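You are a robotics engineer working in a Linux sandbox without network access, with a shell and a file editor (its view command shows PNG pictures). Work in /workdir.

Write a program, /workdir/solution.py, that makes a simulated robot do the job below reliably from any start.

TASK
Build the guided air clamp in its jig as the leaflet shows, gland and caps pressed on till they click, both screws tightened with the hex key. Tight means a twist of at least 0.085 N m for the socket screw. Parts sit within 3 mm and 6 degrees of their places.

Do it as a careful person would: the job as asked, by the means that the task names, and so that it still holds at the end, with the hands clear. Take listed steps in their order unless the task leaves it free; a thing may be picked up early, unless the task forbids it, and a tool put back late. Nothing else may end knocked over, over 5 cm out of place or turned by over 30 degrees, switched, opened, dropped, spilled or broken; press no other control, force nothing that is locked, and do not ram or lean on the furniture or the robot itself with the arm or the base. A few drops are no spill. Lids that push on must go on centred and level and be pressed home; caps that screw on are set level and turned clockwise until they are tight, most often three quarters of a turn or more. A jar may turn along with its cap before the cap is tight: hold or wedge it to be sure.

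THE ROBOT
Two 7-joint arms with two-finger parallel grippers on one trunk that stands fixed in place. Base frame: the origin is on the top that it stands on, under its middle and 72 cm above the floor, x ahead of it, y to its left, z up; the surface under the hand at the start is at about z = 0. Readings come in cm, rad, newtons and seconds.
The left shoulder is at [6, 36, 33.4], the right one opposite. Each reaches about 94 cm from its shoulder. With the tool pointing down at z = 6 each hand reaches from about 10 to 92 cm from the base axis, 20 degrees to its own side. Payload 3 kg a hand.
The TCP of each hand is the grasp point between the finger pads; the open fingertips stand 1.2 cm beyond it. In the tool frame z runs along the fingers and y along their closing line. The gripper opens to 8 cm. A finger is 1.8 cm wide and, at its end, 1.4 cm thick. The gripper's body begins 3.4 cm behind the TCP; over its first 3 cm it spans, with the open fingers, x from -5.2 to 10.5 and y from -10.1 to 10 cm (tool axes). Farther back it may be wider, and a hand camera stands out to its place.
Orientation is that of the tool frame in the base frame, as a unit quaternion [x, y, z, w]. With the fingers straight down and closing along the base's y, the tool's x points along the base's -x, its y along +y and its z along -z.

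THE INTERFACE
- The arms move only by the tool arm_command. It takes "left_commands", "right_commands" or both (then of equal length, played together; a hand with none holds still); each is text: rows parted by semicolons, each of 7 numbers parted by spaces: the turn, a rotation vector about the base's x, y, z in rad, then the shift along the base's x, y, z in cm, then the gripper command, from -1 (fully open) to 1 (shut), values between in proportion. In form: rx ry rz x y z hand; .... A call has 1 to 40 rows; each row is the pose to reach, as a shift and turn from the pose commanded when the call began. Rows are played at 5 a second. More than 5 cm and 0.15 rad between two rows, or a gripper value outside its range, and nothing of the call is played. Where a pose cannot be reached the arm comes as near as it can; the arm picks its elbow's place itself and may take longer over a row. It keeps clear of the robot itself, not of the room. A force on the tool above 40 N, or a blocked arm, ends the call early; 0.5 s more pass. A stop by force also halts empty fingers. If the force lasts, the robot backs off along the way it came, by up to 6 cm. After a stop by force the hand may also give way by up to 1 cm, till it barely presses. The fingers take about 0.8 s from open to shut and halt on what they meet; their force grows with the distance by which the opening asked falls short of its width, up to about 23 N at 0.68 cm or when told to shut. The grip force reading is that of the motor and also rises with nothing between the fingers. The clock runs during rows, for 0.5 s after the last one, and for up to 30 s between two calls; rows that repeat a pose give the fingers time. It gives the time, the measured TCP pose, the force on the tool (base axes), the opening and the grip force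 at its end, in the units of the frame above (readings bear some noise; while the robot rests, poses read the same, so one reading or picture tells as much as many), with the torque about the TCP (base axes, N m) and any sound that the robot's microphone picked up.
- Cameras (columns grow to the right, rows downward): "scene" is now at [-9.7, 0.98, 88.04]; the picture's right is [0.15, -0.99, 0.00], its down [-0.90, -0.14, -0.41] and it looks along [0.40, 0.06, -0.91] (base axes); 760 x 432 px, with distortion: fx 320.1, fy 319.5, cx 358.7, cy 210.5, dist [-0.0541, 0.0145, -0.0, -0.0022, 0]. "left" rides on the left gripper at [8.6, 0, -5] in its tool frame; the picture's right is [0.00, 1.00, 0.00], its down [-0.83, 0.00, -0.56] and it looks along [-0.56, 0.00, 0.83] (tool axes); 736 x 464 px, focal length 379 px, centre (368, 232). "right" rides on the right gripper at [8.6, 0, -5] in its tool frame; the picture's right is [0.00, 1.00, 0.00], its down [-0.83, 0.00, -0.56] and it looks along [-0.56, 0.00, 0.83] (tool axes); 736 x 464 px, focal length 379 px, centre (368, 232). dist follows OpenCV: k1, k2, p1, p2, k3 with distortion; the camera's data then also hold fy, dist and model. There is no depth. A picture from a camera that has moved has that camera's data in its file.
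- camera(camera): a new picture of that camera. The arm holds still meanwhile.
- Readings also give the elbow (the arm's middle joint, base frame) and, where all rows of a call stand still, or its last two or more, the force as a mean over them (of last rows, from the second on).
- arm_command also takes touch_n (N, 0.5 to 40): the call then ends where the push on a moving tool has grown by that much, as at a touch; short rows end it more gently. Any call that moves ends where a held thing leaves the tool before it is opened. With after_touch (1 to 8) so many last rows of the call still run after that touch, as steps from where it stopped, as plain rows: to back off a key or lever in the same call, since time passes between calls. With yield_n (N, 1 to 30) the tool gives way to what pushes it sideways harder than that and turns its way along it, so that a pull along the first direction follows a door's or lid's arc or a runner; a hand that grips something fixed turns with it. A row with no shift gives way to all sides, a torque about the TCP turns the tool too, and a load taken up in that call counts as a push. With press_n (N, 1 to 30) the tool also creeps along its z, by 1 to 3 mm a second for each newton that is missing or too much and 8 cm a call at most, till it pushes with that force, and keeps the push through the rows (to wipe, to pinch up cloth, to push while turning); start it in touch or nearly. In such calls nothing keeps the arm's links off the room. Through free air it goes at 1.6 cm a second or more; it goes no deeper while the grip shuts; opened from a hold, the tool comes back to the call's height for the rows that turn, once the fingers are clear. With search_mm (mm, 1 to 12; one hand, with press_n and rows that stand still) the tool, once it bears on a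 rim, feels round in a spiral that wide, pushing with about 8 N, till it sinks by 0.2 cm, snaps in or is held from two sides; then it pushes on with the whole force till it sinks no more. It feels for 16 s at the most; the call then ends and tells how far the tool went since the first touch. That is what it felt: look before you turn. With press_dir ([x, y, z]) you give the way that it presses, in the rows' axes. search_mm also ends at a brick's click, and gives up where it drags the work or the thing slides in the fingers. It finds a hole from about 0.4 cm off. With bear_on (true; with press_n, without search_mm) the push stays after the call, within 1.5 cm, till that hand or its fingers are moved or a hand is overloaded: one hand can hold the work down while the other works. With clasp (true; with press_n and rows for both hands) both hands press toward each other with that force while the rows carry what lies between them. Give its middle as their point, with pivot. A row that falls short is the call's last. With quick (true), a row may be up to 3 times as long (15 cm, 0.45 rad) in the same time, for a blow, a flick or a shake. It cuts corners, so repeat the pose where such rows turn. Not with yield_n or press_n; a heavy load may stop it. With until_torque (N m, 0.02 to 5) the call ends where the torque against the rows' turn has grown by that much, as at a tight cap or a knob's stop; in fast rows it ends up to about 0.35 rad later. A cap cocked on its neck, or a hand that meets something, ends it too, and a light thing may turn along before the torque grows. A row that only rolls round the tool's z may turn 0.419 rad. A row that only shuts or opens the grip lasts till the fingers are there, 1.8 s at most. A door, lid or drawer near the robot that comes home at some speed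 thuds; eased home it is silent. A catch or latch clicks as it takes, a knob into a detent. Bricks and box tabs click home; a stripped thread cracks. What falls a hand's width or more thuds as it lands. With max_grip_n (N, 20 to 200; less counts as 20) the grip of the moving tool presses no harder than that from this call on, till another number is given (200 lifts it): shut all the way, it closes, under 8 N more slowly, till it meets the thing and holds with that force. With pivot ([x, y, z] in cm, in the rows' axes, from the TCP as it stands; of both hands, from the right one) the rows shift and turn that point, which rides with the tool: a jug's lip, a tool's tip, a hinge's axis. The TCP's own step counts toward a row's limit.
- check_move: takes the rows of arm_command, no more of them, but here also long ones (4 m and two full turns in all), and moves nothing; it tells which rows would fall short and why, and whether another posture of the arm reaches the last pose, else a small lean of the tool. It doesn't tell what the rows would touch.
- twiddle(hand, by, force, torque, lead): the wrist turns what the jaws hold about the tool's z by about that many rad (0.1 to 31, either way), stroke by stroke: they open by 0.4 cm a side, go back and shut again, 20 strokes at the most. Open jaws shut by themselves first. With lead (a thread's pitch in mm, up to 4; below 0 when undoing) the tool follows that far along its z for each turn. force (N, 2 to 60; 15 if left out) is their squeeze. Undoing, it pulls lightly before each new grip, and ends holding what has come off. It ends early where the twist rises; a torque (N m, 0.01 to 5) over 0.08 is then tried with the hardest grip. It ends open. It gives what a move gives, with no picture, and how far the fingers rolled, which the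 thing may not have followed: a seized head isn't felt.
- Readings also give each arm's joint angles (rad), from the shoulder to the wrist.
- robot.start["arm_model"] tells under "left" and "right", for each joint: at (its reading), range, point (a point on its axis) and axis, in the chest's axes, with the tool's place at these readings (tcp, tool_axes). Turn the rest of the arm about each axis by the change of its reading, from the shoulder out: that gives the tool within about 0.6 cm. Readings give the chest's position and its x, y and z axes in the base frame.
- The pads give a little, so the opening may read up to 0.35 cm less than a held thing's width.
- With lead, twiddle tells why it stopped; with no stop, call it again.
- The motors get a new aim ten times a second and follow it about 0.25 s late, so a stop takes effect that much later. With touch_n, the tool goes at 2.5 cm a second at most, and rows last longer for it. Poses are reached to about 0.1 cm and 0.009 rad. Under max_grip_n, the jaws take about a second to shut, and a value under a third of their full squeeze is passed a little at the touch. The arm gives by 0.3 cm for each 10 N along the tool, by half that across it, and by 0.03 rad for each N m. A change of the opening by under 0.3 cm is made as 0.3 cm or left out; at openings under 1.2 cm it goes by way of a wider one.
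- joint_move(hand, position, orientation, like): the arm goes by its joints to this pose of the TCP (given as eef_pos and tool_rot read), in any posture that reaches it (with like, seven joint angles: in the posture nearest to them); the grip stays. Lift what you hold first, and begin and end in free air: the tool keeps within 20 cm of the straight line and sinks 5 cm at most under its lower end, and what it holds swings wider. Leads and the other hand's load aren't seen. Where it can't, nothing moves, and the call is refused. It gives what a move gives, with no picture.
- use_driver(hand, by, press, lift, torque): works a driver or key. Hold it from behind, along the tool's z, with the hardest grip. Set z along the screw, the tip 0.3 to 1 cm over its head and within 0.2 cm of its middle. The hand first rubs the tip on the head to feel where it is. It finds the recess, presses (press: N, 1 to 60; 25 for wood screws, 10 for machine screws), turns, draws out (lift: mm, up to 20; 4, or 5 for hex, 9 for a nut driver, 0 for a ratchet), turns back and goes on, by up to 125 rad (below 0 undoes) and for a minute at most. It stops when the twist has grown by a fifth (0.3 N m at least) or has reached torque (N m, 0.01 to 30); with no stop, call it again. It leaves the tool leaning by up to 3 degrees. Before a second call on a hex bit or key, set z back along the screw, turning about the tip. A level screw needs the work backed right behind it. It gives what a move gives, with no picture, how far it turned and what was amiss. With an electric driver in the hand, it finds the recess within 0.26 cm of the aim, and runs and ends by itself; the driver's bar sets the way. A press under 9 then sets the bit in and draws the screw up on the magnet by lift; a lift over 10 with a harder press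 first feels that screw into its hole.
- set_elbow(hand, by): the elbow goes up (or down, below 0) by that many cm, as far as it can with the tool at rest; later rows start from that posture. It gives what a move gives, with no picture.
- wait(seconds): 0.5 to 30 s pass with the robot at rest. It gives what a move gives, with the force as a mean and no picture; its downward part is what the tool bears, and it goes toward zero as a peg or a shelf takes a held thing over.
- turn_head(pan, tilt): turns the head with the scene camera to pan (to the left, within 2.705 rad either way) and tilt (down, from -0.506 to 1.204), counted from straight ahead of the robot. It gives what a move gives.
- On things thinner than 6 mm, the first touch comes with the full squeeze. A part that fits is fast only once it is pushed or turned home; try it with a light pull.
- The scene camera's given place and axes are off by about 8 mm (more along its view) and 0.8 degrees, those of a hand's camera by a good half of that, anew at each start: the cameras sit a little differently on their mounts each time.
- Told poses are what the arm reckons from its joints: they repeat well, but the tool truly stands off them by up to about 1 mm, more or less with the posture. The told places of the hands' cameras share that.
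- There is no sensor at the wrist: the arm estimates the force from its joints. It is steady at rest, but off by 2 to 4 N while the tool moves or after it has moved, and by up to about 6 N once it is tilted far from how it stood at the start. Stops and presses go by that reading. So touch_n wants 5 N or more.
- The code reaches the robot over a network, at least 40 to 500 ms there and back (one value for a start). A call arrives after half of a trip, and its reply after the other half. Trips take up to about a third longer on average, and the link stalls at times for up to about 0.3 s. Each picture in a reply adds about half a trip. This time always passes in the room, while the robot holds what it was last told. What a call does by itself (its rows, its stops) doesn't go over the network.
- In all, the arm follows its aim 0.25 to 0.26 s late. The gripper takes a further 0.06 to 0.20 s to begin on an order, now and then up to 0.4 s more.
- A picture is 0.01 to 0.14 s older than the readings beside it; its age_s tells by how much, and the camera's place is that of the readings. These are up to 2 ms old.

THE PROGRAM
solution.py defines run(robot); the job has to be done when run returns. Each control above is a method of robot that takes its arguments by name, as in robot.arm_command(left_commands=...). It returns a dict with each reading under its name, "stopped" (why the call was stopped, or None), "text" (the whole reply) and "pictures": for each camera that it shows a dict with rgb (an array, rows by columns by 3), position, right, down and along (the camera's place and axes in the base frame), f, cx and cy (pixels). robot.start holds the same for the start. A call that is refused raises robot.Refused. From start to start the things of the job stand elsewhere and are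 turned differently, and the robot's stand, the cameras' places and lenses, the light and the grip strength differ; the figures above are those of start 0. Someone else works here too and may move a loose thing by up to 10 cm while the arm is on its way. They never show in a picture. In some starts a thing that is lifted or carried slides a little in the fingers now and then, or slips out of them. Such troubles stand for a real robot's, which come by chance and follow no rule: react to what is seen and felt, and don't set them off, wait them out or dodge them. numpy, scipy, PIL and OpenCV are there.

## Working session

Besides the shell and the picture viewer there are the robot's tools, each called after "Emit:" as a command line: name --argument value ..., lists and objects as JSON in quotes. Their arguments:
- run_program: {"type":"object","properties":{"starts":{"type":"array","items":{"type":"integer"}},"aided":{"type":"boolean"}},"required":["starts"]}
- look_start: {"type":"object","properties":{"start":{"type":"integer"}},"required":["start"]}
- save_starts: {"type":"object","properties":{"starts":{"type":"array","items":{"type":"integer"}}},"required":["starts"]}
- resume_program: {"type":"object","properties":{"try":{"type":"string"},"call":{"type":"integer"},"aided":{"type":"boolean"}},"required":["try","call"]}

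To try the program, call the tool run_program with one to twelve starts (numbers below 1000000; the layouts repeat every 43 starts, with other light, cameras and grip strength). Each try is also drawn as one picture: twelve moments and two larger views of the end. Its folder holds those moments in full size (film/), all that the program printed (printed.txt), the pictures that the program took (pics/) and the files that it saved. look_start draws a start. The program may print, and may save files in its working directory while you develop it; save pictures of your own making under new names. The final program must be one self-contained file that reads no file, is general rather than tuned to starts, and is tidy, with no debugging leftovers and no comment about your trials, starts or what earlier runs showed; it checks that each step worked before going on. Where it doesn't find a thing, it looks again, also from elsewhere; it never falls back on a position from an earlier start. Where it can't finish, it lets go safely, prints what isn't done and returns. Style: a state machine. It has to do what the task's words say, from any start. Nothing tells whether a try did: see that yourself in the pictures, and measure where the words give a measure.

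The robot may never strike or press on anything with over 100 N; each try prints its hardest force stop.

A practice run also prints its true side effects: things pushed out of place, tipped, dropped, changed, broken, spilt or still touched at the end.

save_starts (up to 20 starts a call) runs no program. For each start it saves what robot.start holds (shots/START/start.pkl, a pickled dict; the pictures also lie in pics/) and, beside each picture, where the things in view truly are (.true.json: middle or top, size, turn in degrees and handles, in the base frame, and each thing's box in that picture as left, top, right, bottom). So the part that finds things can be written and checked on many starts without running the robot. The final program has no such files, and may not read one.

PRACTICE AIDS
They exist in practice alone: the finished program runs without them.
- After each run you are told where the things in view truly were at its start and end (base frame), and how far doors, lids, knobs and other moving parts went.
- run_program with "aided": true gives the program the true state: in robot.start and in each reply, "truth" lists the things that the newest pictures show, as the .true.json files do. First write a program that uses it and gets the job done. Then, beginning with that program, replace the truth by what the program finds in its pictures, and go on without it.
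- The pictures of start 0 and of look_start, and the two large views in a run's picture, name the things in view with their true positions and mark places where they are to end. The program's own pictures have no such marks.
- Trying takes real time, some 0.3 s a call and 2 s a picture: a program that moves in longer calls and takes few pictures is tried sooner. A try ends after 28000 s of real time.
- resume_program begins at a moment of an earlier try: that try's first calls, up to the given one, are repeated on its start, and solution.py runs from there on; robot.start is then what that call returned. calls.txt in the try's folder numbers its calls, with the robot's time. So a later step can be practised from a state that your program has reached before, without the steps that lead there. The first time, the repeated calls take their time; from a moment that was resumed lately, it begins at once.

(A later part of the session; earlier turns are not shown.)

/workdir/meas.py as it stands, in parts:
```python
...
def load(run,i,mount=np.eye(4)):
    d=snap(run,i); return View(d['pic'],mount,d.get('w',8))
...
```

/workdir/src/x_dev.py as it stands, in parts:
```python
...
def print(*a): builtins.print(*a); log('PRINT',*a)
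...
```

```bash
cd /workdir && cat src/e_kin.py src/f_room.py src/g_plan.py
```

```text
# -------------------------------------------------------------- kinematics

class Chain:
    """Forward and inverse kinematics of one arm, for many postures at once."""

    def __init__(self, model, chest):
        self.zero = np.array(model["at"], float)
        self.low, self.high = np.array(model["range"], float).T
        self.low[3] = 0.5  # short of the stretched elbow
        self.points = apply(chest, model["point"])
        self.axes = unit(np.array(model["axis"], float) @ chest[:3, :3].T)
        self.tool = chest @ frame(model["tcp"], np.array(model["tool_axes"], float).T)
        self.base = self.points[0]
        self.mirror = np.sign(self.axes[0, 2])

    def forward(self, joints):
        """Tool poses (n, 4, 4), points on the joints (n, 7, 3) and their axes (n, 7, 3)."""
        joints = np.atleast_2d(joints)
        pose = np.tile(np.eye(4), (len(joints), 1, 1))
        points, axes = [], []
        for point, axis, angle in zip(self.points, self.axes, (joints - self.zero).T):
            points.append(pose[:, :3, :3] @ point + pose[:, :3, 3])
            axes.append(pose[:, :3, :3] @ axis)
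            step = np.tile(np.eye(4), (len(joints), 1, 1))
            step[:, :3, :3] = turn(angle[:, None] * axis)
            step[:, :3, 3] = point - step[:, :3, :3] @ point
            pose = pose @ step
        return pose @ self.tool, np.stack(points, 1), np.stack(axes, 1)

    def seed(self, poses):
        """Elbow-up postures that point toward the poses."""
        wrist = poses[:, :3, 3] - 20.7 * poses[:, :3, 2] - self.base
        bearing = np.arctan2(wrist[:, 1], wrist[:, 0])
        joints = np.tile([0.0, 0.2, 0.0, 2.3, 0.0, 0.9, 0.0], (len(poses), 1))
        joints[:, 0] = self.mirror * bearing
        yaw = np.arctan2(-poses[:, 0, 1], poses[:, 1, 1])
        middle = (self.low[6] + self.high[6]) / 2
        joints[:, 6] = middle + wrap(self.mirror * (bearing - yaw) - middle)
        return np.clip(joints, self.low + 0.1, self.high - 0.1)

    def solve(self, poses, start=None, rounds=45):
        """Postures for the poses and their margin to the joints' ends (negative: not reached)."""
        poses = np.asarray(poses)
        joints = self.seed(poses) if start is None else np.array(np.broadcast_to(start, (len(poses), 7)))
        for left in range(rounds, -1, -1):
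            tool, points, axes = self.forward(joints)
            error = np.c_[(poses[:, :3, 3] - tool[:, :3, 3]) / 30,
                          turn_vector(poses[:, :3, :3] @ tool[:, :3, :3].transpose(0, 2, 1))]
            if left == 0:
                break
            jacobian = np.concatenate([np.cross(axes, tool[:, None, :3, 3] - points) / 30, axes], 2)
            forward = jacobian.transpose(0, 2, 1)
            back = jacobian @ np.linalg.inv(forward @ jacobian + 2e-3 * np.eye(6))
            wish = np.maximum(self.low + 0.35 - joints, 0) - np.maximum(joints - self.high + 0.35, 0)
            wish[:, 2] -= 0.25 * joints[:, 2]
            wish *= 0.6 * (left > 5)
            step = wish + (back @ (error - (forward @ wish[..., None])[..., 0])[..., None])[..., 0]
            step /= np.maximum(1, np.abs(step).max(1, keepdims=True) / 0.35)
            joints = np.clip(joints + step, self.low, self.high)
        margin = np.minimum(joints - self.low, self.high - joints).min(1)
        return joints, np.where(np.linalg.norm(error, axis=1) < 0.004, margin, -1.0)



# --------------------------------------------------------- room and grasps

class Thing:
    def __init__(self, kind, pose):
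        self.kind, self.pose, self.shape = kind, pose, SHAPES[kind]
        self.fitted = False
        self.moves = 0

    @property
    def middle(self):
        return apply(self.pose, UP * self.shape.height / 2)

    @property
    def standing(self):
        return self.pose[2, 2] > 0.97

    def distance(self, points):
        """Distance of points from the thing; the space under an upright thing counts as part of it."""
        local = apply(inverse(self.pose), points)
        result = np.full(len(points), np.inf)
        for is_round, centre, half in self.shape.solids:
            gaps = np.abs(local - centre) - half
            if self.standing:
                gaps[:, 2] = local[:, 2] - centre[2] - half[2]
            if is_round:
                gaps = np.c_[np.hypot(*(local - centre)[:, :2].T) - half[0], gaps[:, 2]]
            result = np.minimum(result, np.linalg.norm(np.maximum(gaps, 0), axis=1) + np.minimum(gaps.max(1), 0))
        return result


def resting(kind, roll):
    """The pose of a part that lies on the table, rolled by so many degrees."""
    rotation = turn([np.radians(roll), 0, 0])
    return frame(-UP * (np.vstack(SHAPES[kind].corners) @ rotation[2]).min(), rotation)


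def floor_at(point, things):
    """Height of what lies under a point."""
    tops = [0.0]
    for thing in things:
        x, y, _ = apply(inverse(thing.pose), point)
        tops += [thing.pose[2, 3] + centre[2] + half[2] for _, centre, half in thing.shape.solids
                 if thing.standing and abs(x - centre[0]) < half[0] and abs(y - centre[1]) < half[1]]
    return max(tops)


def clearance(balls, things, reach=1.0):
    """Least gap, up to reach, between each set of balls (n, m, 4) and the things."""
    flat = balls.reshape(-1, 4)
    gaps = np.full(len(flat), float(reach))
    low, high = flat[:, :3] - flat[:, 3:] - reach, flat[:, :3] + flat[:, 3:] + reach
    for thing in things:
        corners = apply(thing.pose, np.vstack(thing.shape.corners))
        (left, front, _), (right, back, top) = corners.min(0), corners.max(0)
        near = np.flatnonzero(low[:, 2] < top)
        near = near[(low[near, 0] < right) & (high[near, 0] > left) & (low[near, 1] < back) & (high[near, 1] > front)]
        if len(near):
            gaps[near] = np.minimum(gaps[near], thing.distance(flat[near, :3]) - flat[near, 3])
    return gaps.reshape(balls.shape[:2]).min(1, initial=reach)


def cover(solids, spacing, radius):
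    """Balls (x, y, z, radius) on the surfaces of the solids' boxes."""
    points = []
    for _, centre, half in solids:
        grid = np.stack(np.meshgrid(*[np.linspace(-1, 1, int(np.ceil(2 * size / spacing)) + 1) for size in half]), -1)
        points.append(centre + half * grid[np.abs(grid).max(-1) == 1])
    points = np.vstack(points)
    return np.c_[points, np.full(len(points), radius)]


def carried(poses, balls):
    """Balls that ride with each of the poses."""
    centres = balls[:, :3] @ poses[:, :3, :3].transpose(0, 2, 1) + poses[:, None, :3, 3]
    return np.concatenate([centres, np.broadcast_to(balls[:, 3:], centres.shape[:2] + (1,))], 2)


HAND = np.vstack([cover([box(0, 0, 4, 20.4, -8, -3.4), box(-4, 0, 2.4, 3.2, -7.9, -4.5)], 1.2, 0.45),
                  carried(CAMERA[None], cover([box(0, 0, 2.6, 2.6, -2.9, -0.3)], 0.9, 0.25))[0],
                  [(0, y, -9.5, 3.2) for y in np.linspace(-8, 8, 7)],
                  np.linspace((3, 0, -8.7, 0.85), (8, 0, -7.15, 0.85), 7)])


def link_balls(chain, joints):
    """Balls round the wrist and the forearm in each posture."""
    tools, points, axes = chain.forward(joints)
    wrist = carried(tools, np.array([(0, 0, -15, 6), (0, -4, -13, 5), (0, 0, -21, 7)]))
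    elbow, bend, across = points[:, 3], points[:, 5], axes[:, 5]
    centres = [bend, bend + 6 * across, bend - 6 * across] + [bend + (elbow - bend) * k for k in (0.25, 0.5, 0.75)]
    radii = np.broadcast_to(np.array([7.5, 7, 7, 10.5, 10, 9])[:, None], (len(tools), 6, 1))
    return np.concatenate([wrist, np.concatenate([np.stack(centres, 1), radii], 2)], 1)


class Site:
    """Two opposite faces to hold a part by: their distance, the heights and the length that they span,
    and the fingertips' height on the standing part. Lengthwise faces lie across the part's x."""

    def __init__(self, width, foot, top, tip, length=0.0, y=0.0, lengthwise=False, shifts=(0, -0.4, 0.4),
                 tilts=range(-20, 61, 10), spare=False):
        self.width, self.foot, self.top, self.tip, self.length, self.y = width, foot, top, tip, length, y
        self.lengthwise, self.shifts, self.tilts, self.spare = lengthwise, shifts, tilts, spare
        along = np.linspace(-length / 2, length / 2, 1 + int(length / 0.3))
        self.points = np.array([((0, y + u, z) if lengthwise else (u, y, z)) for u in along
                                for z in np.arange(foot + 0.025, top, 0.05)])


SITES = {
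    "body": [Site(4, 3.2, 6, 3.7, 8.8, y=1.3, shifts=(0, -1.2, 1.2))],
    "piston": [Site(1, 1.3, 8.2, 6.4), Site(2.42, 0, 1.3, 0.15, spare=True)],
    "ring": [Site(2.3, 0, 0.95, 0.28)],
    "gland": [Site(3.3, 0.9, 1.8, 1.02)],
    "bush": [Site(2.13, 1.6, 2.5, 1.72)],
    "rod": [Site(1, 0, 8.2, 6.5)],
    "plate": [Site(3, 0, 1.2, 0.15, 8.8, shifts=(0, -1.5, 1.5))],
    "cap": [Site(1.8, 0, 1.27, 0.18)],
    "seal": [Site(7.97, 0, 0.66, 0.08, 2.36, lengthwise=True, shifts=(0.25,), tilts=range(20, 46, 5)),
             Site(2.36, 0, 0.66, 0.1, 7.97, spare=True)],
    "block": [Site(3.45, 1.8, 3, 1.92, lengthwise=True), Site(2.4, 0, 1.8, 0.4, 8, spare=True)],
    "screw": [Site(1, 3.2, 3.8, 2.75)],
    "key": [Site(1.92, 12.3, 14.05, 12.25, 6.3, shifts=(0,), tilts=(0,)),
            Site(6.32, 12.3, 14.05, 12.25, 1.9, lengthwise=True, shifts=())],
}
FOLDS = {"body": 1, "plate": 2, "seal": 2, "block": 2, "key": 2}
ROBOT = ("mast", "arm base")
ROUND = 24
HOVER = 18.0


class Grip:
    """The tool's pose in a part's frame."""

    def __init__(self, site, tool, cost, play, spare):
        self.site, self.tool, self.cost, self.spare = site, tool, cost, spare
        self.width = site.width
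        self.opening = min(8.0, site.width + play)
        self.fingers = cover(finger_solids(self.opening), 0.5, 0.05)


def spun(pose, angle):
    return pose @ upright(0, 0, 0, angle)


def grips_on(thing, floor, spare=False):
    """Grips with a level closing line on the part as it lies; spare ones are only good for moving it."""
    pose, grips = thing.pose, []
    for site in SITES[thing.kind]:
        closing = pose[:3, 0 if site.lengthwise else 1]
        if abs(closing[2]) > 0.3 or (site.spare and not spare):
            continue
        shifts, tilts, tips = site.shifts, site.tilts, [pose[2, 3] + site.tip]
        middle = apply(pose, (0, site.y, max((site.foot + site.top) / 2, site.tip + 0.6 * (site.top > 8))))
        if spare or not thing.standing:
            shifts, tilts = (0, -0.35, 0.35, -0.7, 0.7), range(-50, 71, 10)
        if spare and site.length > 3:
            shifts = np.linspace(-1, 1, 9) * (site.length / 2 - 0.1)
        if not thing.standing:
            tips = {max(floor + 0.1, middle[2] - depth) for depth in (0.5, 0.9)}
        bearing = np.arctan2(-closing[0], closing[1])
        yaws = (bearing, bearing + np.pi)[:1 + (thing.kind == "body" or not thing.standing)]
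        for yaw, tilt, shift, tip in itertools.product(yaws, np.radians(tilts), shifts, tips):
            height = tip + 1.2 * np.cos(tilt) + 0.9 * abs(np.sin(tilt))
            tool = frame((middle[0] + shift * np.cos(yaw), middle[1] + shift * np.sin(yaw), height), tool_axes(yaw, tilt))
            points = apply(inverse(tool) @ pose, site.points)
            points = points[(np.abs(points[:, 0]) < 0.88) & (np.abs(points[:, 2] - 0.28) < 0.92)]
            held = np.linalg.norm(np.ptp(points, axis=0)) + 0.05 if len(points) else 0
            shut = carried(tool[None], cover(finger_solids(site.width + 0.3), 0.5, 0.05))
            if held > (0.33 if spare else 0.42) and clearance(shut, [thing])[0] > 0:
                cost = 1.2 * abs(shift) + abs(tilt - 0.4) + 3 * max(0, 0.7 - held) + 4 * (spare and site.width > 7)
                grips += [Grip(site, inverse(pose) @ tool, cost + extra, play, spare)
                          for play, extra in ((0.9, 0), (0.45, 1))[:1 + spare]]
    return grips


class Stance:
    """One way for an arm to have a part, at a given pose of the part, in a grip."""

    def __init__(self, arm, grip, part, joints, above, cost):
        self.arm, self.grip, self.part, self.joints, self.above, self.cost = arm, grip, part, joints, above, cost
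        self.tool = part @ grip.tool
        self.hover = hover_over(self.tool, grip)


def hover_over(tool, grip):
    """The tool raised till the hand and the part are clear of everything but the leaflet."""
    return raised(tool, max(6.0, HOVER + max(2.5, grip.tool[2, 3]) - tool[2, 3]))


def stances(arms, kind, parts, grips, others):
    """All ways, sorted by cost, to reach straight down to a part at one of the poses."""
    free, parts = [], np.array(parts)
    for grip in grips:
        tools = parts @ grip.tool
        if tools[0, 2, 2] > -0.3:
            continue
        hand, fingers = carried(tools, HAND), carried(tools, grip.fingers)
        gaps = np.minimum(clearance(hand, others), (hand[..., 2] - hand[..., 3]).min(1))
        gaps = np.minimum(gaps, clearance(hand[:1], [Thing(kind, parts[0])]))
        gaps[(clearance(fingers, others, 0.1) <= 0) | (fingers[..., 2].min(1) < 0.03)] = 0
        if (gaps > 0).any():
            gaps[gaps > 0] = np.minimum(gaps[gaps > 0], clearance(fingers[gaps > 0] + (0, 0, 0.5, 0), others))
        free += [(grip, part, gap) for part, gap in zip(parts, gaps) if gap > 0]
    found = []
    for arm in arms if free else ():
        tools = np.array([part @ grip.tool for grip, part, _ in free])
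        joints, margins = arm.chain.solve(tools)
        good = [i for i in np.flatnonzero(margins > 0.08) if not arm.shuns(tools[i])]
        if not good:
            continue
        above, upper = arm.chain.solve([hover_over(tools[i], free[i][0]) for i in good], joints[good], 15)
        links, raised_links = link_balls(arm.chain, joints[good]), link_balls(arm.chain, above)
        room = clearance(links, [thing for thing in others if thing.kind not in ROBOT], 3.0)
        # The robot keeps clear of itself, so a way that may come too near it only costs more.
        shoulder = np.linalg.norm(raised_links[..., :3] - arm.chain.base * (1, -1, 1), axis=2) - raised_links[..., 3]
        own = np.minimum(clearance(links, [thing for thing in others if thing.kind in ROBOT], 3.0), shoulder.min(1) - 11.5)
        for i, posture, margin, space, near in zip(good, above, np.minimum(upper, margins[good]), room, own):
            grip, part, gap = free[i]
            if margin > 0.08 and space > 0 and near > -3 * grip.spare:
                cost = 3 * max(0, 1 - gap / 0.6) ** 2 + 3 * max(0, 1 - margin / 0.5) ** 2
                cost += (1 - space / 3) ** 2 + 2 * (1 - min(near, 3) / 3) ** 2
                found.append(Stance(arm, grip, part, joints[i], posture, cost))
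    return sorted(found, key=lambda stance: stance.cost)


class Plan:
    """A pick and a place with the same arm and grip; seated tells a place in the work from one on the table."""

    def __init__(self, thing, pick, place, seated):
        self.thing, self.pick, self.place, self.seated = thing, pick, place, seated
        self.arm, self.grip = pick.arm, pick.grip
        self.cost = pick.cost + place.cost + pick.grip.cost + 0.15 * np.abs(pick.above - place.above).max()


class Planner:
    def __init__(self, room):
        self.arms, self.things, self.table, self.others = room.arms, room.things, room.table, room.others

    def picks(self, thing, spare=False, without=None):
        others = self.others(thing, without)
        if thing.kind in ROUNDS and not thing.standing:
            thing.pose = spun(thing.pose, np.arctan2(thing.pose[2, 1], thing.pose[2, 0]))
        floor = 0 if thing.standing else floor_at(thing.middle, others)
        folds = FOLDS.get(thing.kind, ROUND) if thing.standing else 1
        parts = [spun(thing.pose, 2 * np.pi * k / folds) for k in range(folds)]
        return stances(self.arms, thing.kind, parts, grips_on(thing, floor, spare), others)

    def pair(self, thing, picks, parts, seated):
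        """The cheapest plan from one of the picks to one of the part's poses."""
        groups = {}
        grips = list({pick.grip: None for pick in sorted(picks, key=lambda pick: pick.cost + pick.grip.cost)})
        for first in range(0, len(grips), 30):
            arms = [arm for arm in self.arms if any(pick.arm is arm for pick in picks)]
            for place in stances(arms, thing.kind, parts, grips[first:first + 30], self.others(thing)):
                groups.setdefault((place.arm, place.grip), []).append(place)
            plans = [Plan(thing, pick, place, seated) for pick in picks
                     for place in groups.get((pick.arm, pick.grip), [])[:8]]
            if plans:
                return min(plans, key=lambda plan: plan.cost)
        return None

    def direct(self, thing, seat):
        folds = FOLDS.get(thing.kind, ROUND)
        return self.pair(thing, self.picks(thing), [spun(seat, 2 * np.pi * k / folds) for k in range(folds)], True)

    def free_spots(self, thing, arm):
        """Places on the table with room all round, the near ones first."""
        spots = np.array([(x, y, 0.0) for x in range(16, 60, 2) for y in range(-70, 71, 2)])
        outline = self.table[:, :2].astype(np.float32)
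        spots = spots[[cv2.pointPolygonTest(outline, tuple(spot[:2]), True) > 9 for spot in spots]]
        others = self.others(thing)
        low = clearance(np.c_[spots, np.full(len(spots), thing.shape.radius)][:, None], others, 4)
        high = clearance(np.c_[spots + UP * 12, np.full(len(spots), 5)][:, None], others, 7)
        reach = np.linalg.norm(spots[:, :2] - arm.chain.base[:2], axis=1)
        costs = 0.03 * np.linalg.norm(spots - thing.pose[:3, 3], axis=1) + 0.08 * np.maximum(np.abs(reach - 40) - 10, 0)
        order = np.argsort(costs - low - 0.5 * high)
        return [spots[i] for i in order[:40:8] if low[i] > 1]

    def onto_table(self, thing, picks, flat=False):
        """A plan that stands the part on a free spot or, failing that, lays it on its side there."""
        for roll, lift in ((0, 0), (0, 0.35), (90, 0), (-90, 0))[2 * flat:]:
            rest = resting(thing.kind, roll)
            if thing.kind in ROUNDS:
                rest = spun(rest, np.pi / 2)
            for arm in {pick.arm: None for pick in picks}:
                for x, y, _ in self.free_spots(thing, arm)[:2]:
                    parts = [upright(x, y, lift, yaw) @ rest for yaw in np.arange(12) * np.pi / 6]
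                    plan = self.pair(thing, [pick for pick in picks if pick.arm is arm], parts, False)
                    if plan:
                        return plan
        return None

    def aside(self, thing):
        return self.onto_table(thing, self.picks(thing, spare=True))

    def toward(self, wanted, seat):
        """The next plan on the way to seating one of the wanted parts."""
        loose = [thing for thing in self.things if thing.kind in SITES and not thing.fitted]
        room = carried(seat[None], cover(wanted[0].shape.solids, 0.8, 0.3))
        for thing in loose:
            if thing not in wanted and clearance(room, [thing])[0] < 0:
                return self.aside(thing)
        plans = [plan for plan in (self.direct(thing, seat) for thing in wanted) if plan]
        if plans:
            return min(plans, key=lambda plan: plan.cost)
        for thing in wanted:
            stuck = not thing.standing or not self.picks(thing) or thing.moves == 0
            plan = self.aside(thing) if stuck else None
            if plan:
                return plan
        for thing in wanted:
            for other in sorted(loose, key=lambda other: np.linalg.norm(other.middle - thing.middle))[1:5]:
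                if other.kind not in ("rod", "key") and self.picks(thing, True, other):
                    plan = self.aside(other)
                    if plan:
                        return plan
        return None
```

```bash
cd /workdir && cat src/i_find.py src/j_room.py
```

```text
# ---------------------------------------------------------- finding things

UNSEEN, TABLE, GREY, CREAM, BLUE, GREEN, RED, ORANGE, BRONZE, YELLOW = range(10)
# Logarithms of red over green and of blue over green, counted from the table's.
HUES = [(TABLE, 0, 0), (TABLE, 0.04, -0.1), (GREY, -0.17, 0.21), (GREY, -0.09, 0.12), (CREAM, -0.12, 0.055),
        (CREAM, -0.09, 0.015), (BLUE, -0.55, 0.62), (GREEN, -0.7, -0.38), (RED, 0.75, 0.08), (ORANGE, 0.42, -0.4),
        (ORANGE, 0.54, -0.7), (BRONZE, 0.1, -0.42), (BRONZE, 0.25, -0.65), (YELLOW, 0.02, -1.0)]
PAINTS = {"jig": [BLUE], "body": [GREY], "block": [GREY, BLUE], "plate": [RED], "seal": [GREEN], "gland": [GREY],
          "piston": [GREY], "ring": [ORANGE], "cap": [YELLOW], "bush": [BRONZE], "screw": [GREY], "rod": [GREY],
          "key": [ORANGE], "leaflet": [GREY, CREAM], "rod rack": [CREAM], "bush rack": [CREAM], "screw rack": [CREAM],
          "key holder": [CREAM]}
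# How a part can come to rest: its roll about its own x, in degrees.
ROLLS = {"body": (0, 90, -90, 180), "piston": (0, 95.5), "ring": (0, 90), "gland": (0, 180, 90, 63),
         "bush": (0, 180, 90, 78.5), "rod": (0, 90), "plate": (0, 90), "cap": (0, 180, 90), "seal": (0,),
         "block": (0, 90, 180), "screw": (0, 180, 86.3), "key": (87,)}


def colours(view):
    """The colour class of each pixel."""
    if view.labels is not None:
        return view.labels
    logs = np.log(view.smooth + 6)
    values = np.dstack([logs[..., 0] - logs[..., 1], logs[..., 2] - logs[..., 1], logs.mean(2)])
    sample = values[::4, ::4].reshape(-1, 3)
    brown = (np.abs(sample[:, :2] - (0.19, -0.2)) < 0.12).all(1)
    values -= np.median(sample[brown], 0) if brown.sum() > 200 else (0.19, -0.2, np.median(sample[:, 2]))
    gaps = [(values[..., 0] - a) ** 2 + (values[..., 1] - b) ** 2 for _, a, b in HUES]
    labels = np.array([hue[0] for hue in HUES], np.uint8)[np.argmin(gaps, 0)]
    labels[(values[..., 2] < -0.75) & np.isin(labels, (TABLE, CREAM))] = GREY
    view.labels = labels
    return labels


def outlines(view, corner_sets, pose):
    """The polygon that each convex solid covers in the picture."""
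    polygons = []
    to_camera = inverse(view.pose) @ pose
    for corners in corner_sets:
        local = apply(to_camera, corners)
        ahead = local[:, 2] > 2
        if ahead.any() and not ahead.all():
            front, back = local[ahead][:, None], local[~ahead][None]
            cuts = front + (back - front) * (front[..., 2:] - 2) / (front[..., 2:] - back[..., 2:])
            local = np.vstack([local[ahead], cuts.reshape(-1, 3)])
        if ahead.any():
            pixels = local[:, :2] / local[:, 2:] * view.focal + view.centre
            polygons.append(cv2.convexHull(pixels.astype(np.float32))[:, 0])
    return polygons


def fill(size, polygons, origin=(0, 0), grow=0):
    mask = np.zeros(tuple(size[::-1]), np.uint8)
    for polygon in polygons:
        points = np.round((polygon - origin) * 8).astype(np.int32)
        cv2.fillConvexPoly(mask, points, 1, cv2.LINE_8, 3)
        if grow:
            cv2.polylines(mask, [points], True, 1, 2 * grow, cv2.LINE_8, 3)
    return mask.view(bool)


def table_outline(views):
    """The corners of the largest stretch of table that the views show."""
    grid = np.stack(np.meshgrid(np.arange(-20, 100, 0.5), np.arange(-100, 100, 0.5), 0.0), -1)[:, :, 0]
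    brown = np.zeros(grid.shape[:2], np.uint8)
    for view in views:
        brown |= cv2.remap(colours(view), view.project(grid).astype(np.float32), None, cv2.INTER_NEAREST) == TABLE
    _, parts, stats, _ = cv2.connectedComponentsWithStats(cv2.morphologyEx(brown, cv2.MORPH_OPEN, np.ones((7, 7), np.uint8)))
    points = grid[parts == 1 + stats[1:, cv2.CC_STAT_AREA].argmax()]
    return points[cv2.convexHull(points[:, :2].astype(np.float32), returnPoints=False)[:, 0]]


def unexplained(view, things, table):
    """The view's colour classes on the table, without the fingers and the known things."""
    labels = colours(view) * fill(view.size, outlines(view, [table], np.eye(4)))
    fingers = [solid_corners(solid) for solid in finger_solids(view.opening)]
    fingers += [solid_corners(box(0, side * (view.opening / 2 + 2.2), 2.4, 2.6, -5, -2)) for side in (-1, 1)]
    labels[fill(view.size, outlines(view, fingers, view.tool), grow=8)] = UNSEEN
    for thing in things:
        small = thing.shape.height < 15 and thing.kind in PAINTS
        mask = fill(view.size, outlines(view, thing.shape.hulls, thing.pose), grow=3 if small else 6)
        if small:
            paints = PAINTS[thing.kind]
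            blends = [GREY, CREAM] + [colour for colour in (ORANGE, BRONZE) if paints[0] >= RED]
            mask[mask] = np.isin(labels[mask], paints + blends)
        labels[mask] = UNSEEN
    return labels


class Finder:
    """Matches the silhouette of one kind of thing with the pixels of its colour in some views."""

    def __init__(self, kind, views, things, table):
        self.kind, self.shape, self.things, self.layers = kind, SHAPES[kind], things, []
        for view in views:
            labels = unexplained(view, things, table)
            own = np.isin(labels, PAINTS[kind]).view(np.uint8)
            own = cv2.morphologyEx(own, cv2.MORPH_OPEN, np.ones((3, 3), np.uint8)).view(bool)
            against = labels == TABLE if kind == "leaflet" else labels != UNSEEN
            self.layers.append((view, own, own | against))
        self.total = sum(np.count_nonzero(own) for _, own, _ in self.layers) + 1

    def painted(self, pose):
        """The solids that show the thing's colour; upright chrome mirrors the table."""
        corners = self.shape.hulls
        if self.kind in ("piston", "rod"):
            return corners if pose[2, 2] < 0.7 else corners[:1]
        return corners[:1] if self.kind == "key" or PAINTS[self.kind] == [CREAM] else corners

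    def tally(self, pose):
        """Pixels of its colour in the silhouette, pixels seen there, those just outside, and its area."""
        counts = np.zeros(4)
        for view, own, seen in self.layers:
            polygons = outlines(view, self.painted(pose), pose)
            if not polygons:
                continue
            grow = max(2, round(0.6 * view.focal / np.linalg.norm(view.pose[:3, 3] - pose[:3, 3])))
            points = np.vstack(polygons)
            low = np.clip(points.min(0) - grow, 0, view.size).astype(int)
            high = np.clip(points.max(0) + grow + 2, 0, view.size).astype(int)
            if (high > low).all():
                window = np.s_[low[1]:high[1], low[0]:high[0]]
                inner, outer = fill(high - low, polygons, low), fill(high - low, polygons, low, grow)
                hits = np.count_nonzero(own[window] & inner)
                counts[:3] += hits, np.count_nonzero(seen[window] & inner), np.count_nonzero(own[window] & outer) - hits
                counts[3] = max(counts[3], cv2.contourArea(max(polygons, key=cv2.contourArea)))
        return counts

    def score(self, pose):
        hits, seen, outside, area = self.tally(pose)
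        if self.kind == "leaflet":
            return hits / (seen - hits + self.total)
        return hits / (max(seen, 0.7 * area) + outside + 10)

    def climb(self, pose, step, freedoms):
        """The best match near a pose; freedoms 0 to 2 are shifts along the base's axes, 3 to 5 turns about them."""
        best, middle = self.score(pose), UP * self.shape.height / 2
        lever = max(self.shape.radius, self.shape.height / 2 * (pose[2, 2] < 0.7), 1.5)
        moves = np.eye(6)[list(freedoms)] / (1, 1, 1, lever, lever, lever)
        while step > 0.08 and best > 0:
            before = best
            for move in np.vstack([moves, -moves]):
                trial = nudge(pose, move * step, middle)
                score = self.score(trial)
                if score > best:
                    best, pose = score, trial
            if best == before:
                step /= 2
        return best, pose

    def rays(self):
        """Views and pixels at the middles of patches of the thing's colour."""
        for view, own, _ in self.layers:
            scale = view.focal / view.pose[2, 3]
            girth = min(self.shape.solids[0][2][:2]) * scale
            count, _, stats, middles = cv2.connectedComponentsWithStats(own.view(np.uint8))
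            for area, middle in zip(stats[1:, cv2.CC_STAT_AREA], middles[1:]):
                if 0.6 * girth ** 2 < area < 25 * (scale * max(self.shape.radius, self.shape.height / 2)) ** 2:
                    yield view, middle

    def search(self, rolls=(0,), levels=(0,), near=None, reach=25):
        """Matches (score, pose) all over the views, the best first."""
        found, rays = [], list(self.rays())
        for roll in rolls:
            rest = resting(self.kind, roll)
            centre = apply(rest, np.vstack(self.painted(rest))).mean(0)
            turns = self.kind not in ROUNDS or roll % 180 != 0
            yaws = np.arange(0, np.pi * (1 + (self.kind == "body" or roll % 180 != 0)), np.pi / 8) if turns else [0]
            starts, seeds = [], []
            for view, pixel in rays:
                for level in levels:
                    seed = view.on_level(pixel, level + centre[2])
                    if (near is None or np.hypot(*(seed - near)[:2]) < reach) \
                            and (len(levels) == 1 or abs(floor_at(seed, self.things) - level) < 0.2) \
                            and all(np.linalg.norm(seed - other) > 0.7 for other in seeds):
                        seeds.append(seed)
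                        poses = [upright(*seed[:2], level, yaw) @ shifted(rest, -centre * (1, 1, 0)) for yaw in yaws]
                        starts += sorted(((self.score(pose), pose) for pose in poses), key=lambda match: -match[0])[:2]
            starts.sort(key=lambda match: -match[0])
            found += [self.climb(pose, 0.7, (0, 1, 5)[:2 + turns]) for _, pose in starts[:6]]
        return sorted(found, key=lambda match: -match[0])


def distinct(matches):
    """The matches, the best first, without those that repeat a better one."""
    kept = []
    for score, pose in sorted(matches, key=lambda match: -match[0]):
        if all(np.abs(pose[:3, 2:] - other[:3, 2:]).max() > 0.25 for _, other in kept):
            kept.append((score, pose))
    return kept


def find_leaflet(views, things, table):
    """The leaflet is by far the largest pale thing on the table; it faces the robot."""
    finder = Finder("leaflet", views, things, table)
    starts = [upright(x, y, 0, -np.pi / 2) for x in range(40, 80, 6) for y in range(-40, 41, 10)]
    return finder.climb(max(starts, key=finder.score), 3.0, (0, 1, 5))


# ---------------------------------------------------------------- the room

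KIT = {"key": 1, "rod rack": 1, "bush rack": 1, "screw rack": 1, "key holder": 1, "body": 1, "block": 1, "plate": 1,
       "seal": 1, "gland": 1, "piston": 1, "ring": 1, "cap": 3, "bush": 2, "screw": 2}
SOCKET = 0.4  # height of the holes' floors in the racks


def camera_at(eye, yaw, tilt):
    axes = tool_axes(yaw, tilt)
    return frame(np.asarray(eye) - axes @ CAMERA[:3, 3], axes)


def fit_edges(views, kind, pose, reaches=(8, 6, 4, 3, 2, 1.5), shift=0.4, lift=0.03, lean=None):
    """The pose at which a thing's edges fit the views, and the share of them that was found."""
    shape, standing = SHAPES[kind], abs(pose[2, 2]) > 0.97
    lean = lean or (1e-5 if standing else 0.03)
    spread = [shift, shift, lift, lean, lean, 1e-5 if standing and kind in ROUNDS else 0.06]
    middle = UP * shape.height / 2
    values, share, _ = align(lambda change: [(view, shape, nudge(pose, change, middle), view.pose) for view in views],
                             spread, reaches)
    return nudge(pose, values, middle), share


def calibrate(views, jig):
    """How a hand camera sits, where the jig is and how well that fits, from views of the jig from several sides."""
    def unpack(values):
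        return frame(guess + values[:3], turn(values[3:6])), nudge(jig, np.r_[values[6:9], 0, 0, values[9]])

    def scene(values):
        mount, pose = unpack(values)
        return [(view, SHAPES["jig"], pose, view.told @ mount) for view in views]

    fits = []
    for guess in np.vstack([np.zeros(3), 0.6 * np.eye(3)[::-1], -0.6 * np.eye(3)[::-1]]):
        values, share, _ = align(scene, [0.5] * 3 + [0.01] * 3 + [0.4, 0.4, 0.05, 0.015], (16, 12, 8, 6, 4, 3, 2, 2, 1.5, 1.5))
        fits.append((*unpack(values), share))
        if share > 0.78:
            break
    return max(fits, key=lambda fit: fit[2])


class Room:
    """What is known of the table and the things on it, and how the arms get about and look round."""

    def __init__(self, robot):
        self.robot = robot
        self.arms = [Arm(robot, side) for side in SIDES]
        self.active = self.arms[0]
        self.things = [Thing("mast", np.eye(4))] + [Thing("arm base", upright(*arm.chain.base[:2])) for arm in self.arms]
        self.table = None

    def all(self, kind):
        return [thing for thing in self.things if thing.kind == kind]

    def others(self, *left_out):
        return [thing for thing in self.things if thing not in left_out]

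    def add(self, kind, pose):
        self.things.append(Thing(kind, pose))
        return self.things[-1]

    # Getting about

    def gaps(self, arm, joints):
        """Room round the arm and its load in each posture."""
        balls = [HAND[::5], [(0, y, -0.8, 2.2) for y in np.linspace(-1, 1, 3) * (arm.opening / 2 + 0.5)]]
        if arm.held:
            balls.append(carried(arm.in_hand[None], cover(arm.held.shape.solids, 2, 0.3))[0])
        balls = np.concatenate([carried(arm.chain.forward(joints)[0], np.vstack(balls)), link_balls(arm.chain, joints)], 1)
        obstacles = [thing for thing in self.others(arm.held) if thing.kind not in ROBOT]
        return np.minimum(clearance(balls, obstacles, 3), (balls[..., 2] - balls[..., 3]).min(1))

    def go(self, arm, pose, joints):
        """Takes the lowest way with room to a pose; a way that the robot refuses is left for the next one."""
        middle = frame((36, 20 * arm.sign, 42), tool_axes(0, 0))
        for lift, detour in ((0, False), (10, False), (20, False), (20, True)):
            ends = [raised(end, np.clip(42 - end[2, 3], 0, lift)) for end in (arm.pose, pose)]
            postures = list(arm.chain.solve(ends, np.array([arm.joints, joints]), 20)[0])
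            if detour:
                ends.insert(1, middle)
                postures.insert(1, arm.chain.solve([middle])[0][0])
            stops = [arm.joints] + postures + [joints]
            gaps = self.gaps(arm, np.vstack([np.linspace(start, end, 14) for start, end in zip(stops, stops[1:])]))
            if gaps.min() < min(1.0, gaps[0] - 0.1, gaps[-1] - 0.1) and not detour:
                continue
            try:
                if ends[0][2, 3] > arm.pose[2, 3] + 1:
                    arm.move(ends[0], 4)
                for end, posture in zip(ends[1:], postures[1:]):
                    arm.glide(end, posture)
                if ends[-1][2, 3] > pose[2, 3] + 0.01:
                    arm.glide(pose, joints)
                return True
            except self.robot.Refused:
                continue
        return False

    def park(self, arm):
        pose = frame((-26, 76 * arm.sign, 46), tool_axes(2.25 * arm.sign, 0))
        if np.linalg.norm(arm.pose[:3, 3] - pose[:3, 3]) > 3 and not self.go(arm, pose, arm.chain.solve([pose])[0][0]):
            raise Trouble("the %s arm cannot get out of the way" % arm.side)

    def travel(self, arm, pose, joints):
        for other in self.arms:
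            if other is not arm:
                self.park(other)
        self.active = arm
        return self.go(arm, pose, joints)

    # Looking round

    def look_from(self, arms, poses, costs=0.0):
        """A view from the best of the tool poses that an arm can take, or None."""
        options = []
        for arm in arms if len(poses) else ():
            joints, margins = arm.chain.solve(poses)
            balls = np.concatenate([carried(np.array(poses), HAND[::5]), link_balls(arm.chain, joints)], 1)
            good = (margins > 0.15) & (self.gaps(arm, joints) > 1.5) & (clearance(balls, self.things[:3]) > 0)
            effort = costs + 0.6 * np.abs(joints - arm.joints).max(1) + 3 * (arm is not self.active)
            options += [(effort[i], arm, poses[i], joints[i]) for i in np.flatnonzero(good)]
        for _, arm, pose, joints in sorted(options, key=lambda option: option[0])[:9:3]:
            if self.travel(arm, pose, joints):
                if arm.width < 8:
                    arm.grip(8)
                return arm.look()
        return None

    def look_at(self, point, aside=(0, 0), height=26.0):
        """A view of a point from about so high and so far aside of it, or None."""
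        wish = np.r_[point[:2] + aside, height]
        shifts = [np.zeros(3)] + [turn(UP * k * np.pi / 3) @ (reach, 0, 0) for reach in (6, 13) for k in range(6)]
        poses, costs = [], []
        for shift, lift, yaw, tilt in itertools.product(shifts, (0, 9), np.arange(8) * np.pi / 4, (0.1, 0.4, 0.75)):
            pose = camera_at(wish + shift + UP * lift, yaw, tilt)
            x, y, z = apply(inverse(pose @ CAMERA), point)
            if abs(x) < 0.55 * z and -0.33 * z < y < 0.12 * z:
                poses.append(pose)
                costs.append(0.3 * (np.linalg.norm(shift) + lift))
        return self.look_from(sorted(self.arms, key=lambda arm: arm is not self.active), poses, np.array(costs))

    def screen(self, view, *left_out):
        """Tells the view what may hide a thing."""
        view.screens = [(thing.shape.solids, thing.pose) for thing in self.others(*left_out) if thing.shape.height < 15
                        and np.linalg.norm(thing.pose[:2, 3] - left_out[0].pose[:2, 3]) < 14]
        return view

    def finder(self, kind, views, *left_out):
        return Finder(kind, views, self.others(*left_out), self.table)

    def overview(self, height):
        views = []
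        for arm in self.arms:
            for x, y, yaw, tilt in ((44, 14, 0, 30), (44, 50, 0, 30), (24, 54, 40, 38), (18, 12, -40, 30)):
                pose = camera_at((x, y * arm.sign, height), np.radians(yaw * arm.sign), np.radians(tilt))
                if self.travel(arm, pose, arm.chain.solve([pose])[0][0]):
                    views.append(arm.look())
        return views

    def views_of_jig(self, arm, jig):
        bearing = np.arctan2(*(jig.middle - arm.chain.base)[1::-1])
        views = []
        for yaw, tilt, x, y in ((0, 35, 0, 7), (0, 5, 0, -6), (60, 35, -3, -7), (-70, 30, 3, 6), (-150, 35, 0, -5), (-150, 5, 0, 6)):
            poses, costs = [], []
            for more, height in itertools.product((0, -20, 20, -45, 45, -80, 80), (19, 25)):
                heading = bearing + np.radians(yaw * arm.sign + more)
                camera = frame(UP * height, tool_axes(heading, np.radians(tilt))) @ CAMERA
                aim = jig.middle + turn(UP * heading) @ (x, y, 0)
                poses.append(camera_at(aim + camera[:3, 2] * (camera[2, 3] - aim[2]) / camera[2, 2], heading, np.radians(tilt)))
                costs.append(abs(more) / 10 + (height - 19) / 2)
            views.append(self.look_from([arm], poses, np.array(costs)))
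        return [view for view in views if view]

    def levels(self, kind, point):
        """Heights that a thing near a point may rest at."""
        if kind not in ROLLS:
            return [0.0]
        near = [thing for thing in self.things if thing.standing and thing.shape.height < 10
                and np.hypot(*(thing.middle - point)[:2]) < thing.shape.radius + 20]
        tops = [thing.pose[2, 3] + centre[2] + half[2] for thing in near for _, centre, half in thing.shape.solids
                if half[0] > 1.1]
        return sorted({0.0} | {round(top, 1) for top in tops})

    def examine(self, kind, point):
        """The pose of a thing near a point, from three close views; None if it is not there."""
        bearing = np.arctan2(*((36, 0) - point[:2])[::-1])
        views = [self.look_at(point, turn(UP * (bearing + angle))[:2, 0] * 9) for angle in (-2, 0, 2)]
        views = [view for view in views if view]
        return self.identify(kind, views, point) if views else None

    def identify(self, kind, views, point):
        finder, rolls = self.finder(kind, views), ROLLS.get(kind, (0,))
        matches = finder.search(rolls, self.levels(kind, point), point, 7)
        if kind == "key":
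            matches += finder.search((0,), (SOCKET,), point, 7)
        matches = [match for match in distinct(matches) if match[0] > 0.25][:6]
        leans = [None] * len(matches)
        if kind in ROLLS:
            matches += [finder.climb(pose, 0.5, range(6)) for _, pose in matches[:3]]
            leans += [0.06] * 3
        results = []
        for (score, pose), lean in zip(matches, leans):
            for view in views:
                self.screen(view, Thing(kind, pose))
            pose, share = fit_edges(views, kind, pose, (5, 4, 3, 2, 1.5), 0.2, 0.2 if lean else 0.03, lean)
            score = finder.score(pose)
            if score > 0.4 and score + share > 0.95:
                results.append((score + share - 0.12 * bool(lean), pose))
        return max(results, key=lambda result: result[0])[1] if results else None

    def seek(self, kind, near, views=(), looks=24):
        """Looks for a thing, first near a point and then wherever the table has been seen least."""
        outline = self.table[:, :2].astype(np.float32)
        spots = np.array([(x, y, 0.0) for x in range(-2, 72, 4) for y in range(-90, 91, 4)
                          if cv2.pointPolygonTest(outline, (x, y), False) > 0])
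        spots = spots[clearance(np.c_[spots, np.zeros(len(spots))][:, None], self.things) > -1.5]
        seen, checked, views = np.linalg.norm(spots - near, axis=1) / 40, [], list(views)
        for _ in range(looks):
            if not views:
                target = spots[seen.argmin()]
                seen[np.linalg.norm(spots - target, axis=1) < 7] += 1
                views = [view for view in [self.look_at(target, height=34)] if view]
            for view in views:
                pixels = view.project(spots)
                shown = np.flatnonzero(view.inside(pixels, 30))
                columns, rows = pixels[shown].astype(int).T
                seen[shown[unexplained(view, self.things, self.table)[rows, columns] != UNSEEN]] += 0.7
            matches = self.finder(kind, views).search(ROLLS.get(kind, (0,)), self.levels(kind, near))
            if kind == "key":
                matches += self.finder(kind, views).search((0,), (SOCKET,))
            for score, pose in distinct(matches)[:4]:
                point = Thing(kind, pose).middle
                if score > 0.33 and all(np.hypot(*(point - other)[:2]) > 4 for other in checked):
                    checked.append(point)
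                    pose = self.examine(kind, point)
                    if pose is not None:
                        return self.add(kind, pose)
            views = []
        return None

    def take_stock(self, views):
        """Enters the things that the views show clearly; returns the kinds that are left."""
        missing = [kind for kind, count in KIT.items() for _ in range(count - len(self.all(kind)))]
        for least in (0.75, 0.62, 0.55):
            for kind in list(missing):
                matches = self.finder(kind, views).search(levels=(SOCKET,) if kind == "key" else (0.0,))
                if not matches or matches[0][0] < least:
                    continue
                score, pose = matches[0]
                rivals = [other for other in set(missing) if other != kind and PAINTS[other][0] == PAINTS[kind][0]]
                if all(match[0] < score for other in rivals if other != "key"
                       for match in self.finder(other, views).search(near=pose[:3, 3], reach=3)):
                    missing.remove(kind)
                    self.settle(self.add(kind, pose), views)
        return missing

    def settle(self, thing, views):
        """Fits a thing's edges in the views that show most of it; the body's outline does not tell its front."""
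        def shown(view):
            distance = np.linalg.norm(view.pose[:3, 3] - thing.middle)
            return trace(self.screen(view, thing), thing.shape, thing.pose)[2].sum() / distance ** 0.5

        views = sorted(views, key=shown)[-3:]
        starts = [thing.pose]
        if thing.kind == "body":
            finder = self.finder("body", views, thing)
            starts += [finder.climb(spun(thing.pose, k * np.pi / 2), 0.7, (0, 1, 5))[1] for k in (1, 2, 3)]
        pose, share = max((fit_edges(views, thing.kind, start, (5, 4, 3, 2), 0.25) for start in starts), key=lambda fit: fit[1])
        if share > 0.5 or thing.kind == "body":
            thing.pose = pose

    def gone(self, view, things):
        """The loose things that the view shows not to be where they were."""
        result = []
        for thing in things:
            if not (thing.kind == "rod" and thing.standing) and view.inside(view.project(thing.middle), 20):
                hits, seen, _, area = self.finder(thing.kind, [view], thing).tally(thing.pose)
                if seen > 0.6 * area and hits < 0.3 * seen:
                    result.append(thing)
        return result
```

```bash
cd /workdir && cat e7.py | head -80; grep -n "aim_key" runs/033_start5/log.txt | head -3; sed -n '410,440p' runs/033_start5/calls.txt | cut -c1-260; awk '/aim_key/{c++} c==1' runs/033_start5/log.txt | head -40
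```

```text
def run(robot):
    x=X(robot,STATE)
    x.things=[t for t in x.things if t.kind!='plate' and (t.kind!='screw' or t.pose[1,3]<0)]
    if not any(t.kind=='key' for t in x.things): x.things.append(Thing('key',upright(44,-17,.4,-np.pi/2)))
    th,pk,pl=x.plan('screw',(3,-2,3.3)); a=pk.arm; g=pk.grip
    x.pick(th,pk)
    x.travel(a,hover_over(pl.tool,g),pl.above)
    a.move(raised(pl.part,2.5)@inverse(x.inhand))
    C=x.site(a,th); part=C@pl.part; part=part@upright(0,0,0,yaw_of(inverse(part)@a.aim@x.inhand)); tool=part@inverse(x.inhand)
    VERBOSE[0]=1
    a.move(raised(tool,1.6)); a.feel(tool,6,.08)
    print('height',a.pose[2,3]-tool[2,3])
    x.leave(th,pl,C@x.B@upright(3,-2,2.1))
    a.move(raised(pl.tool,2)); v=a.look(); x.screens(v,[th],th.pose[:3,3]); P=th.pose
    sc=lambda p:[(v,th.shape,shifted(P,p),v.pose)]
    p,sh,n=align(sc,[.04,.04,.4],(16,12,8,6,4,3,2)); print('screw',p,sh,n); keep(v,sc(p),'screw'); th.pose=shifted(P,p)
    a.move(hover_over(pl.tool,g))
    x.save('screw')
    head=apply(th.pose,UP*3.8)
    key,pk,pl=x.plan('key',(3,-2,6.4)); a=pk.arm; g=pk.grip
    x.pick(key,pk)
    x.inspect(a,key)
    x.travel(a,hover_over(pl.tool,g),pl.above)
    part=frame(head+UP*.6,pl.part[:3,:3])
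    a.move(raised(part,1)@inverse(x.inhand))
    C=x.site(a,key)
    a.move(part@inverse(x.inhand))
    x.save('key')
    VERBOSE[0]=0
    print('range',a.chain.low[6],a.chain.high[6],a.joints[6],a.chain.mirror)
    y0=yaw_of(part)
    def at(yaw,h): return upright(*(head+UP*h),yaw)@inverse(x.inhand)
    q=a.chain.solve([at(y0-.1,.6)],a.joints,8)[0][0]; rate=np.sign(q[6]-a.joints[6])
    back=(a.joints[6]-a.chain.low[6] if rate>0 else a.chain.high[6]-a.joints[6])-.2
    top=y0+back; print('rate',rate,'back',back)
    def roll(u,v,h,step=.4,**o):
        n=int(np.ceil(abs(v-u)/step)); return a.play([at(y,h) for y in np.linspace(u,v,n+1)[1:]]+([] if o else [at(v,h)]),**o)
    def tip(): return (a.pose@x.inhand)[:3,3]-head
    def rep(t): print(t,'clock',a.reply['clock'],'tip',tip(),'yaw',round(wrap(yaw_of(a.pose@x.inhand)-top),2),'J7',a.joints[6],'f',a.force,'T',a.reply[a.side+'_ft_torque'],a.opening,(a.stopped or '')[:90],a.reply.get('heard'))
    span=5*np.pi/3
    try: roll(y0,top,.6)
    except robot.Refused as e:
        print(e); roll(y0,top,.6,.145)
    x.inspect(a,key); rep('top')
    def out():
        now=top-(top-yaw_of(a.pose@x.inhand))%(2*np.pi)
        h=tip()[2]; a.aim=at(now,h)
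        a.play([at(now+.12,h),at(now+.12,h),at(now+.1,h+.2),at(now+.12,h+.5),at(now+.12,h+.8),at(now+.12,h+.8)],touch_n=8); rep('   out')
        a.aim=at(now+.12,h+.8); roll(now+.12,top,h+.8)
    h=0
    for k in range(13):
        a.feel(at(top,-1.4),5,.2)
        fast=h>-.8
        h=tip()[2]; a.aim=a.pose
        roll(top,top-span,h,.4 if fast else .14,press_n=6,until_torque=.4)
        rep('turned'); h=tip()[2]
        if a.stopped: break
        out()
    for k in range(8):
        y=top-(top+.1-yaw_of(a.pose@x.inhand))%(2*np.pi)+.1; h=tip()[2]; a.aim=a.pose
        roll(y,y-.1,h,.03,press_n=6); rep('more')
        if k in(0,7): x.inspect(a,key)
    out()
    x.site(a,key)
252:aim_key call 422 t=862 
277:aim_key call 450 t=912 
303:aim_key call 478 t=957 
410 840.5 s camera
411 843.2 s arm_command
412 846.9 s joint_move
413 847.2 s check_move
414 847.5 s camera
415 850.4 s arm_command
416 850.8 s camera
417 852.8 s arm_command
418 854.5 s arm_command
419 856.1 s arm_command
420 859.0 s arm_command
421 861.9 s joint_move
422 862.3 s check_move
423 864.3 s arm_command
424 866.2 s arm_command
425 866.5 s camera
426 868.1 s arm_command
427 872.5 s arm_command
428 873.7 s arm_command
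429 875.8 s arm_command
430 880.3 s arm_command
431 881.8 s arm_command
432 883.6 s arm_command
433 885.2 s arm_command
434 886.5 s arm_command
435 888.4 s arm_command
436 891.0 s arm_command
437 892.6 s arm_command
438 894.2 s arm_command
439 895.5 s arm_command
440 896.7 s arm_command
aim_key call 422 t=862 
      inspect v87 [ 0.04 -0.03  0.11] [ 0.2  0.5 -0.1] 0.61/77
      inspect v87 [ 0.12 -0.03  0.02] [ 0.3 -0.3 -0.1] 0.67/76
      inspect v87 [ 0.11 -0.03  0.22] [-0.  -1.2 -0.1] 0.67/79
      inspect v87 [ 0.11 -0.03  0.09] [-0.1  3.  -0.1] 0.64/76
      inspect v87 [-0.08 -0.01 -0.09] [ 0.2  0.1 -0. ] 0.60/75
      inspect v87 [ 0.06 -0.03  0.16] [ 0.  -1.2 -0.1] 0.44/82
      inspect v87 [ 0.   -0.02 -0.05] [ 0.   4.6 -0.1] 0.54/74
      measure_base v87 [-0.05  0.03 -0.02] [ 0.  -0.  -0.3] 0.98/84
stroke call 426 t=868 
      [11 touch_=5] z=20.26 err [ 0.03 -0.03  1.27] f [0.9, -2.3, 1.7] w 1.94 stopped in row 6 (left hand): the force on the tool changed   
      [14 press_=6 until_=0.4] z=19.82 err [-0.06 -0.1  -0.44] f [-0.6, -1.7, 5.7] w 1.94   T 0.02
      depth 5.28
stroke call 432 t=884 
      [9 touch_=5] z=20.21 err [0.1  0.04 1.22] f [-0.6, -0.5, 0.7] w 1.94 stopped in row 5 (left hand): the force on the tool changed   
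      [14 press_=6 until_=0.4] z=20.14 err [ 0.05 -0.11 -0.07] f [-0.6, -0.2, 4.3] w 1.94   T -0.19
      depth 5.60
stroke call 438 t=894 
      [9 touch_=5] z=20.01 err [0.04 0.03 1.02] f [-1.0, 0.7, 0.3] w 1.94 stopped in row 6 (left hand): the force on the tool changed   
      [14 press_=6 until_=0.4] z=20.01 err [0.12 0.01 0.  ] f [-0.9, 0.6, -0.2] w 1.94   T 0.1
      depth 5.47
stroke call 444 t=903 
      [10 touch_=5] z=20.00 err [0.05 0.02 1.01] f [-0.3, -0.7, 0.0] w 1.94 stopped in row 7 (left hand): the force on the tool changed   
      [14 press_=6 until_=0.4] z=20.01 err [0.08 0.   0.01] f [-0.4, 0.1, -0.2] w 1.94   T 0.19
      depth 5.47
```

```bash
cd /workdir && cat vw.py && python vw.py 033_start5 85,87 2>&1 | tail -3; python - <<'E'
import pickle,numpy as np
s=pickle.load(open('/workdir/shots/0/start.pkl','rb'))
for k in ('left','right'): print(np.array(s['arm_model'][k]['range']).round(2).tolist())
E
```

```text
# python vw.py RUN ids [crop|auto] [scale] [lab]
import sys
exec(open('meas.py').read())
PAL=np.array([(0,0,0),(70,90,110),(255,255,255),(150,220,220),(255,60,0),(0,200,0),(0,0,255),(0,140,255),(200,0,200),(0,255,255)],np.uint8)
def getv(run,i):
    f=glob.glob(f'runs/{run}*/v{int(i):03d}.pkl')[0]; d=pickle.load(open(f,'rb')); T=d['told']
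    pic=dict(rgb=cv2.imdecode(d['jpg'],1)[:,:,::-1],f=d['f'],cx=d['c'][0]+.5,cy=d['c'][1]+.5,position=T[:3,3],right=T[:3,0],down=T[:3,1],along=T[:3,2])
    v=View(pic,d['mount'],d['w'],d['side']); v.d=d; v.fits=[]; v.n=int(i)
    v.things=[]
    for k,p,ft in d['things']: t=Thing(k,p); t.fitted=ft; v.things.append(t)
    try:
        h=open(f[:-3]+'fit','rb')
        while 1: v.fits.append(pickle.load(h))
    except (EOFError,FileNotFoundError): pass
    return v
def show(v,items,crop=(0,0,736,464),sc=.6,lab=False):
    base=PAL[unexplained(v,v.things,v.d['table']) if lab==2 else colours(v)] if lab else np.ascontiguousarray(v.rgb[:,:,::-1]).astype(np.uint8)
    im=cv2.resize(base[crop[1]:crop[3],crop[0]:crop[2]],None,fx=sc,fy=sc,interpolation=cv2.INTER_AREA if sc<1 else cv2.INTER_CUBIC)
    for (k,pose,scr),col in zip(items,[(255,0,255),(0,255,0),(255,255,0)]*5):
        v.screens=scr; px,n,shown=trace(v,SHAPES[k],pose)
        for p in px[shown]: cv2.circle(im,tuple(np.round((p-crop[:2]+.5)*sc-.5).astype(int)),1 if sc>1 else 0,col,-1)
    return im
if __name__=='__main__':
    run=sys.argv[1]; crop=eval(sys.argv[3]) if len(sys.argv)>3 else (0,0,736,464); sc=float(sys.argv[4]) if len(sys.argv)>4 else .6
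    ims=[];L=[]
    for i in sys.argv[2].split(','):
        lab={'l':1,'u':2}.get(i[-1],0); v=getv(run,i.strip('lu')); best={}
        for k,p,s,scr in v.fits:
            if k not in best or s>best[k][0]: best[k]=(s,(k,p,scr))
        ims.append(show(v,[b[1] for b in best.values()],crop,sc,lab)); L.append(i)
    mont(ims,min(len(ims),max(1,int(1500//ims[0].shape[1]))),'v/a.png',L)
[[-2.86, 2.86], [-1.73, 1.73], [-2.86, 2.86], [0.1, 3.04], [-2.86, 2.86], [-0.58, 3.12], [-3.65, 2.08]]
[[-2.86, 2.86], [-1.73, 1.73], [-2.86, 2.86], [0.1, 3.04], [-2.86, 2.86], [-0.58, 3.12], [-3.65, 2.08]]
```

```bash
cd /workdir && python vw.py 033_start5 85,87 "(168,60,568,464)" 1.6
```

```text
(no output)
```

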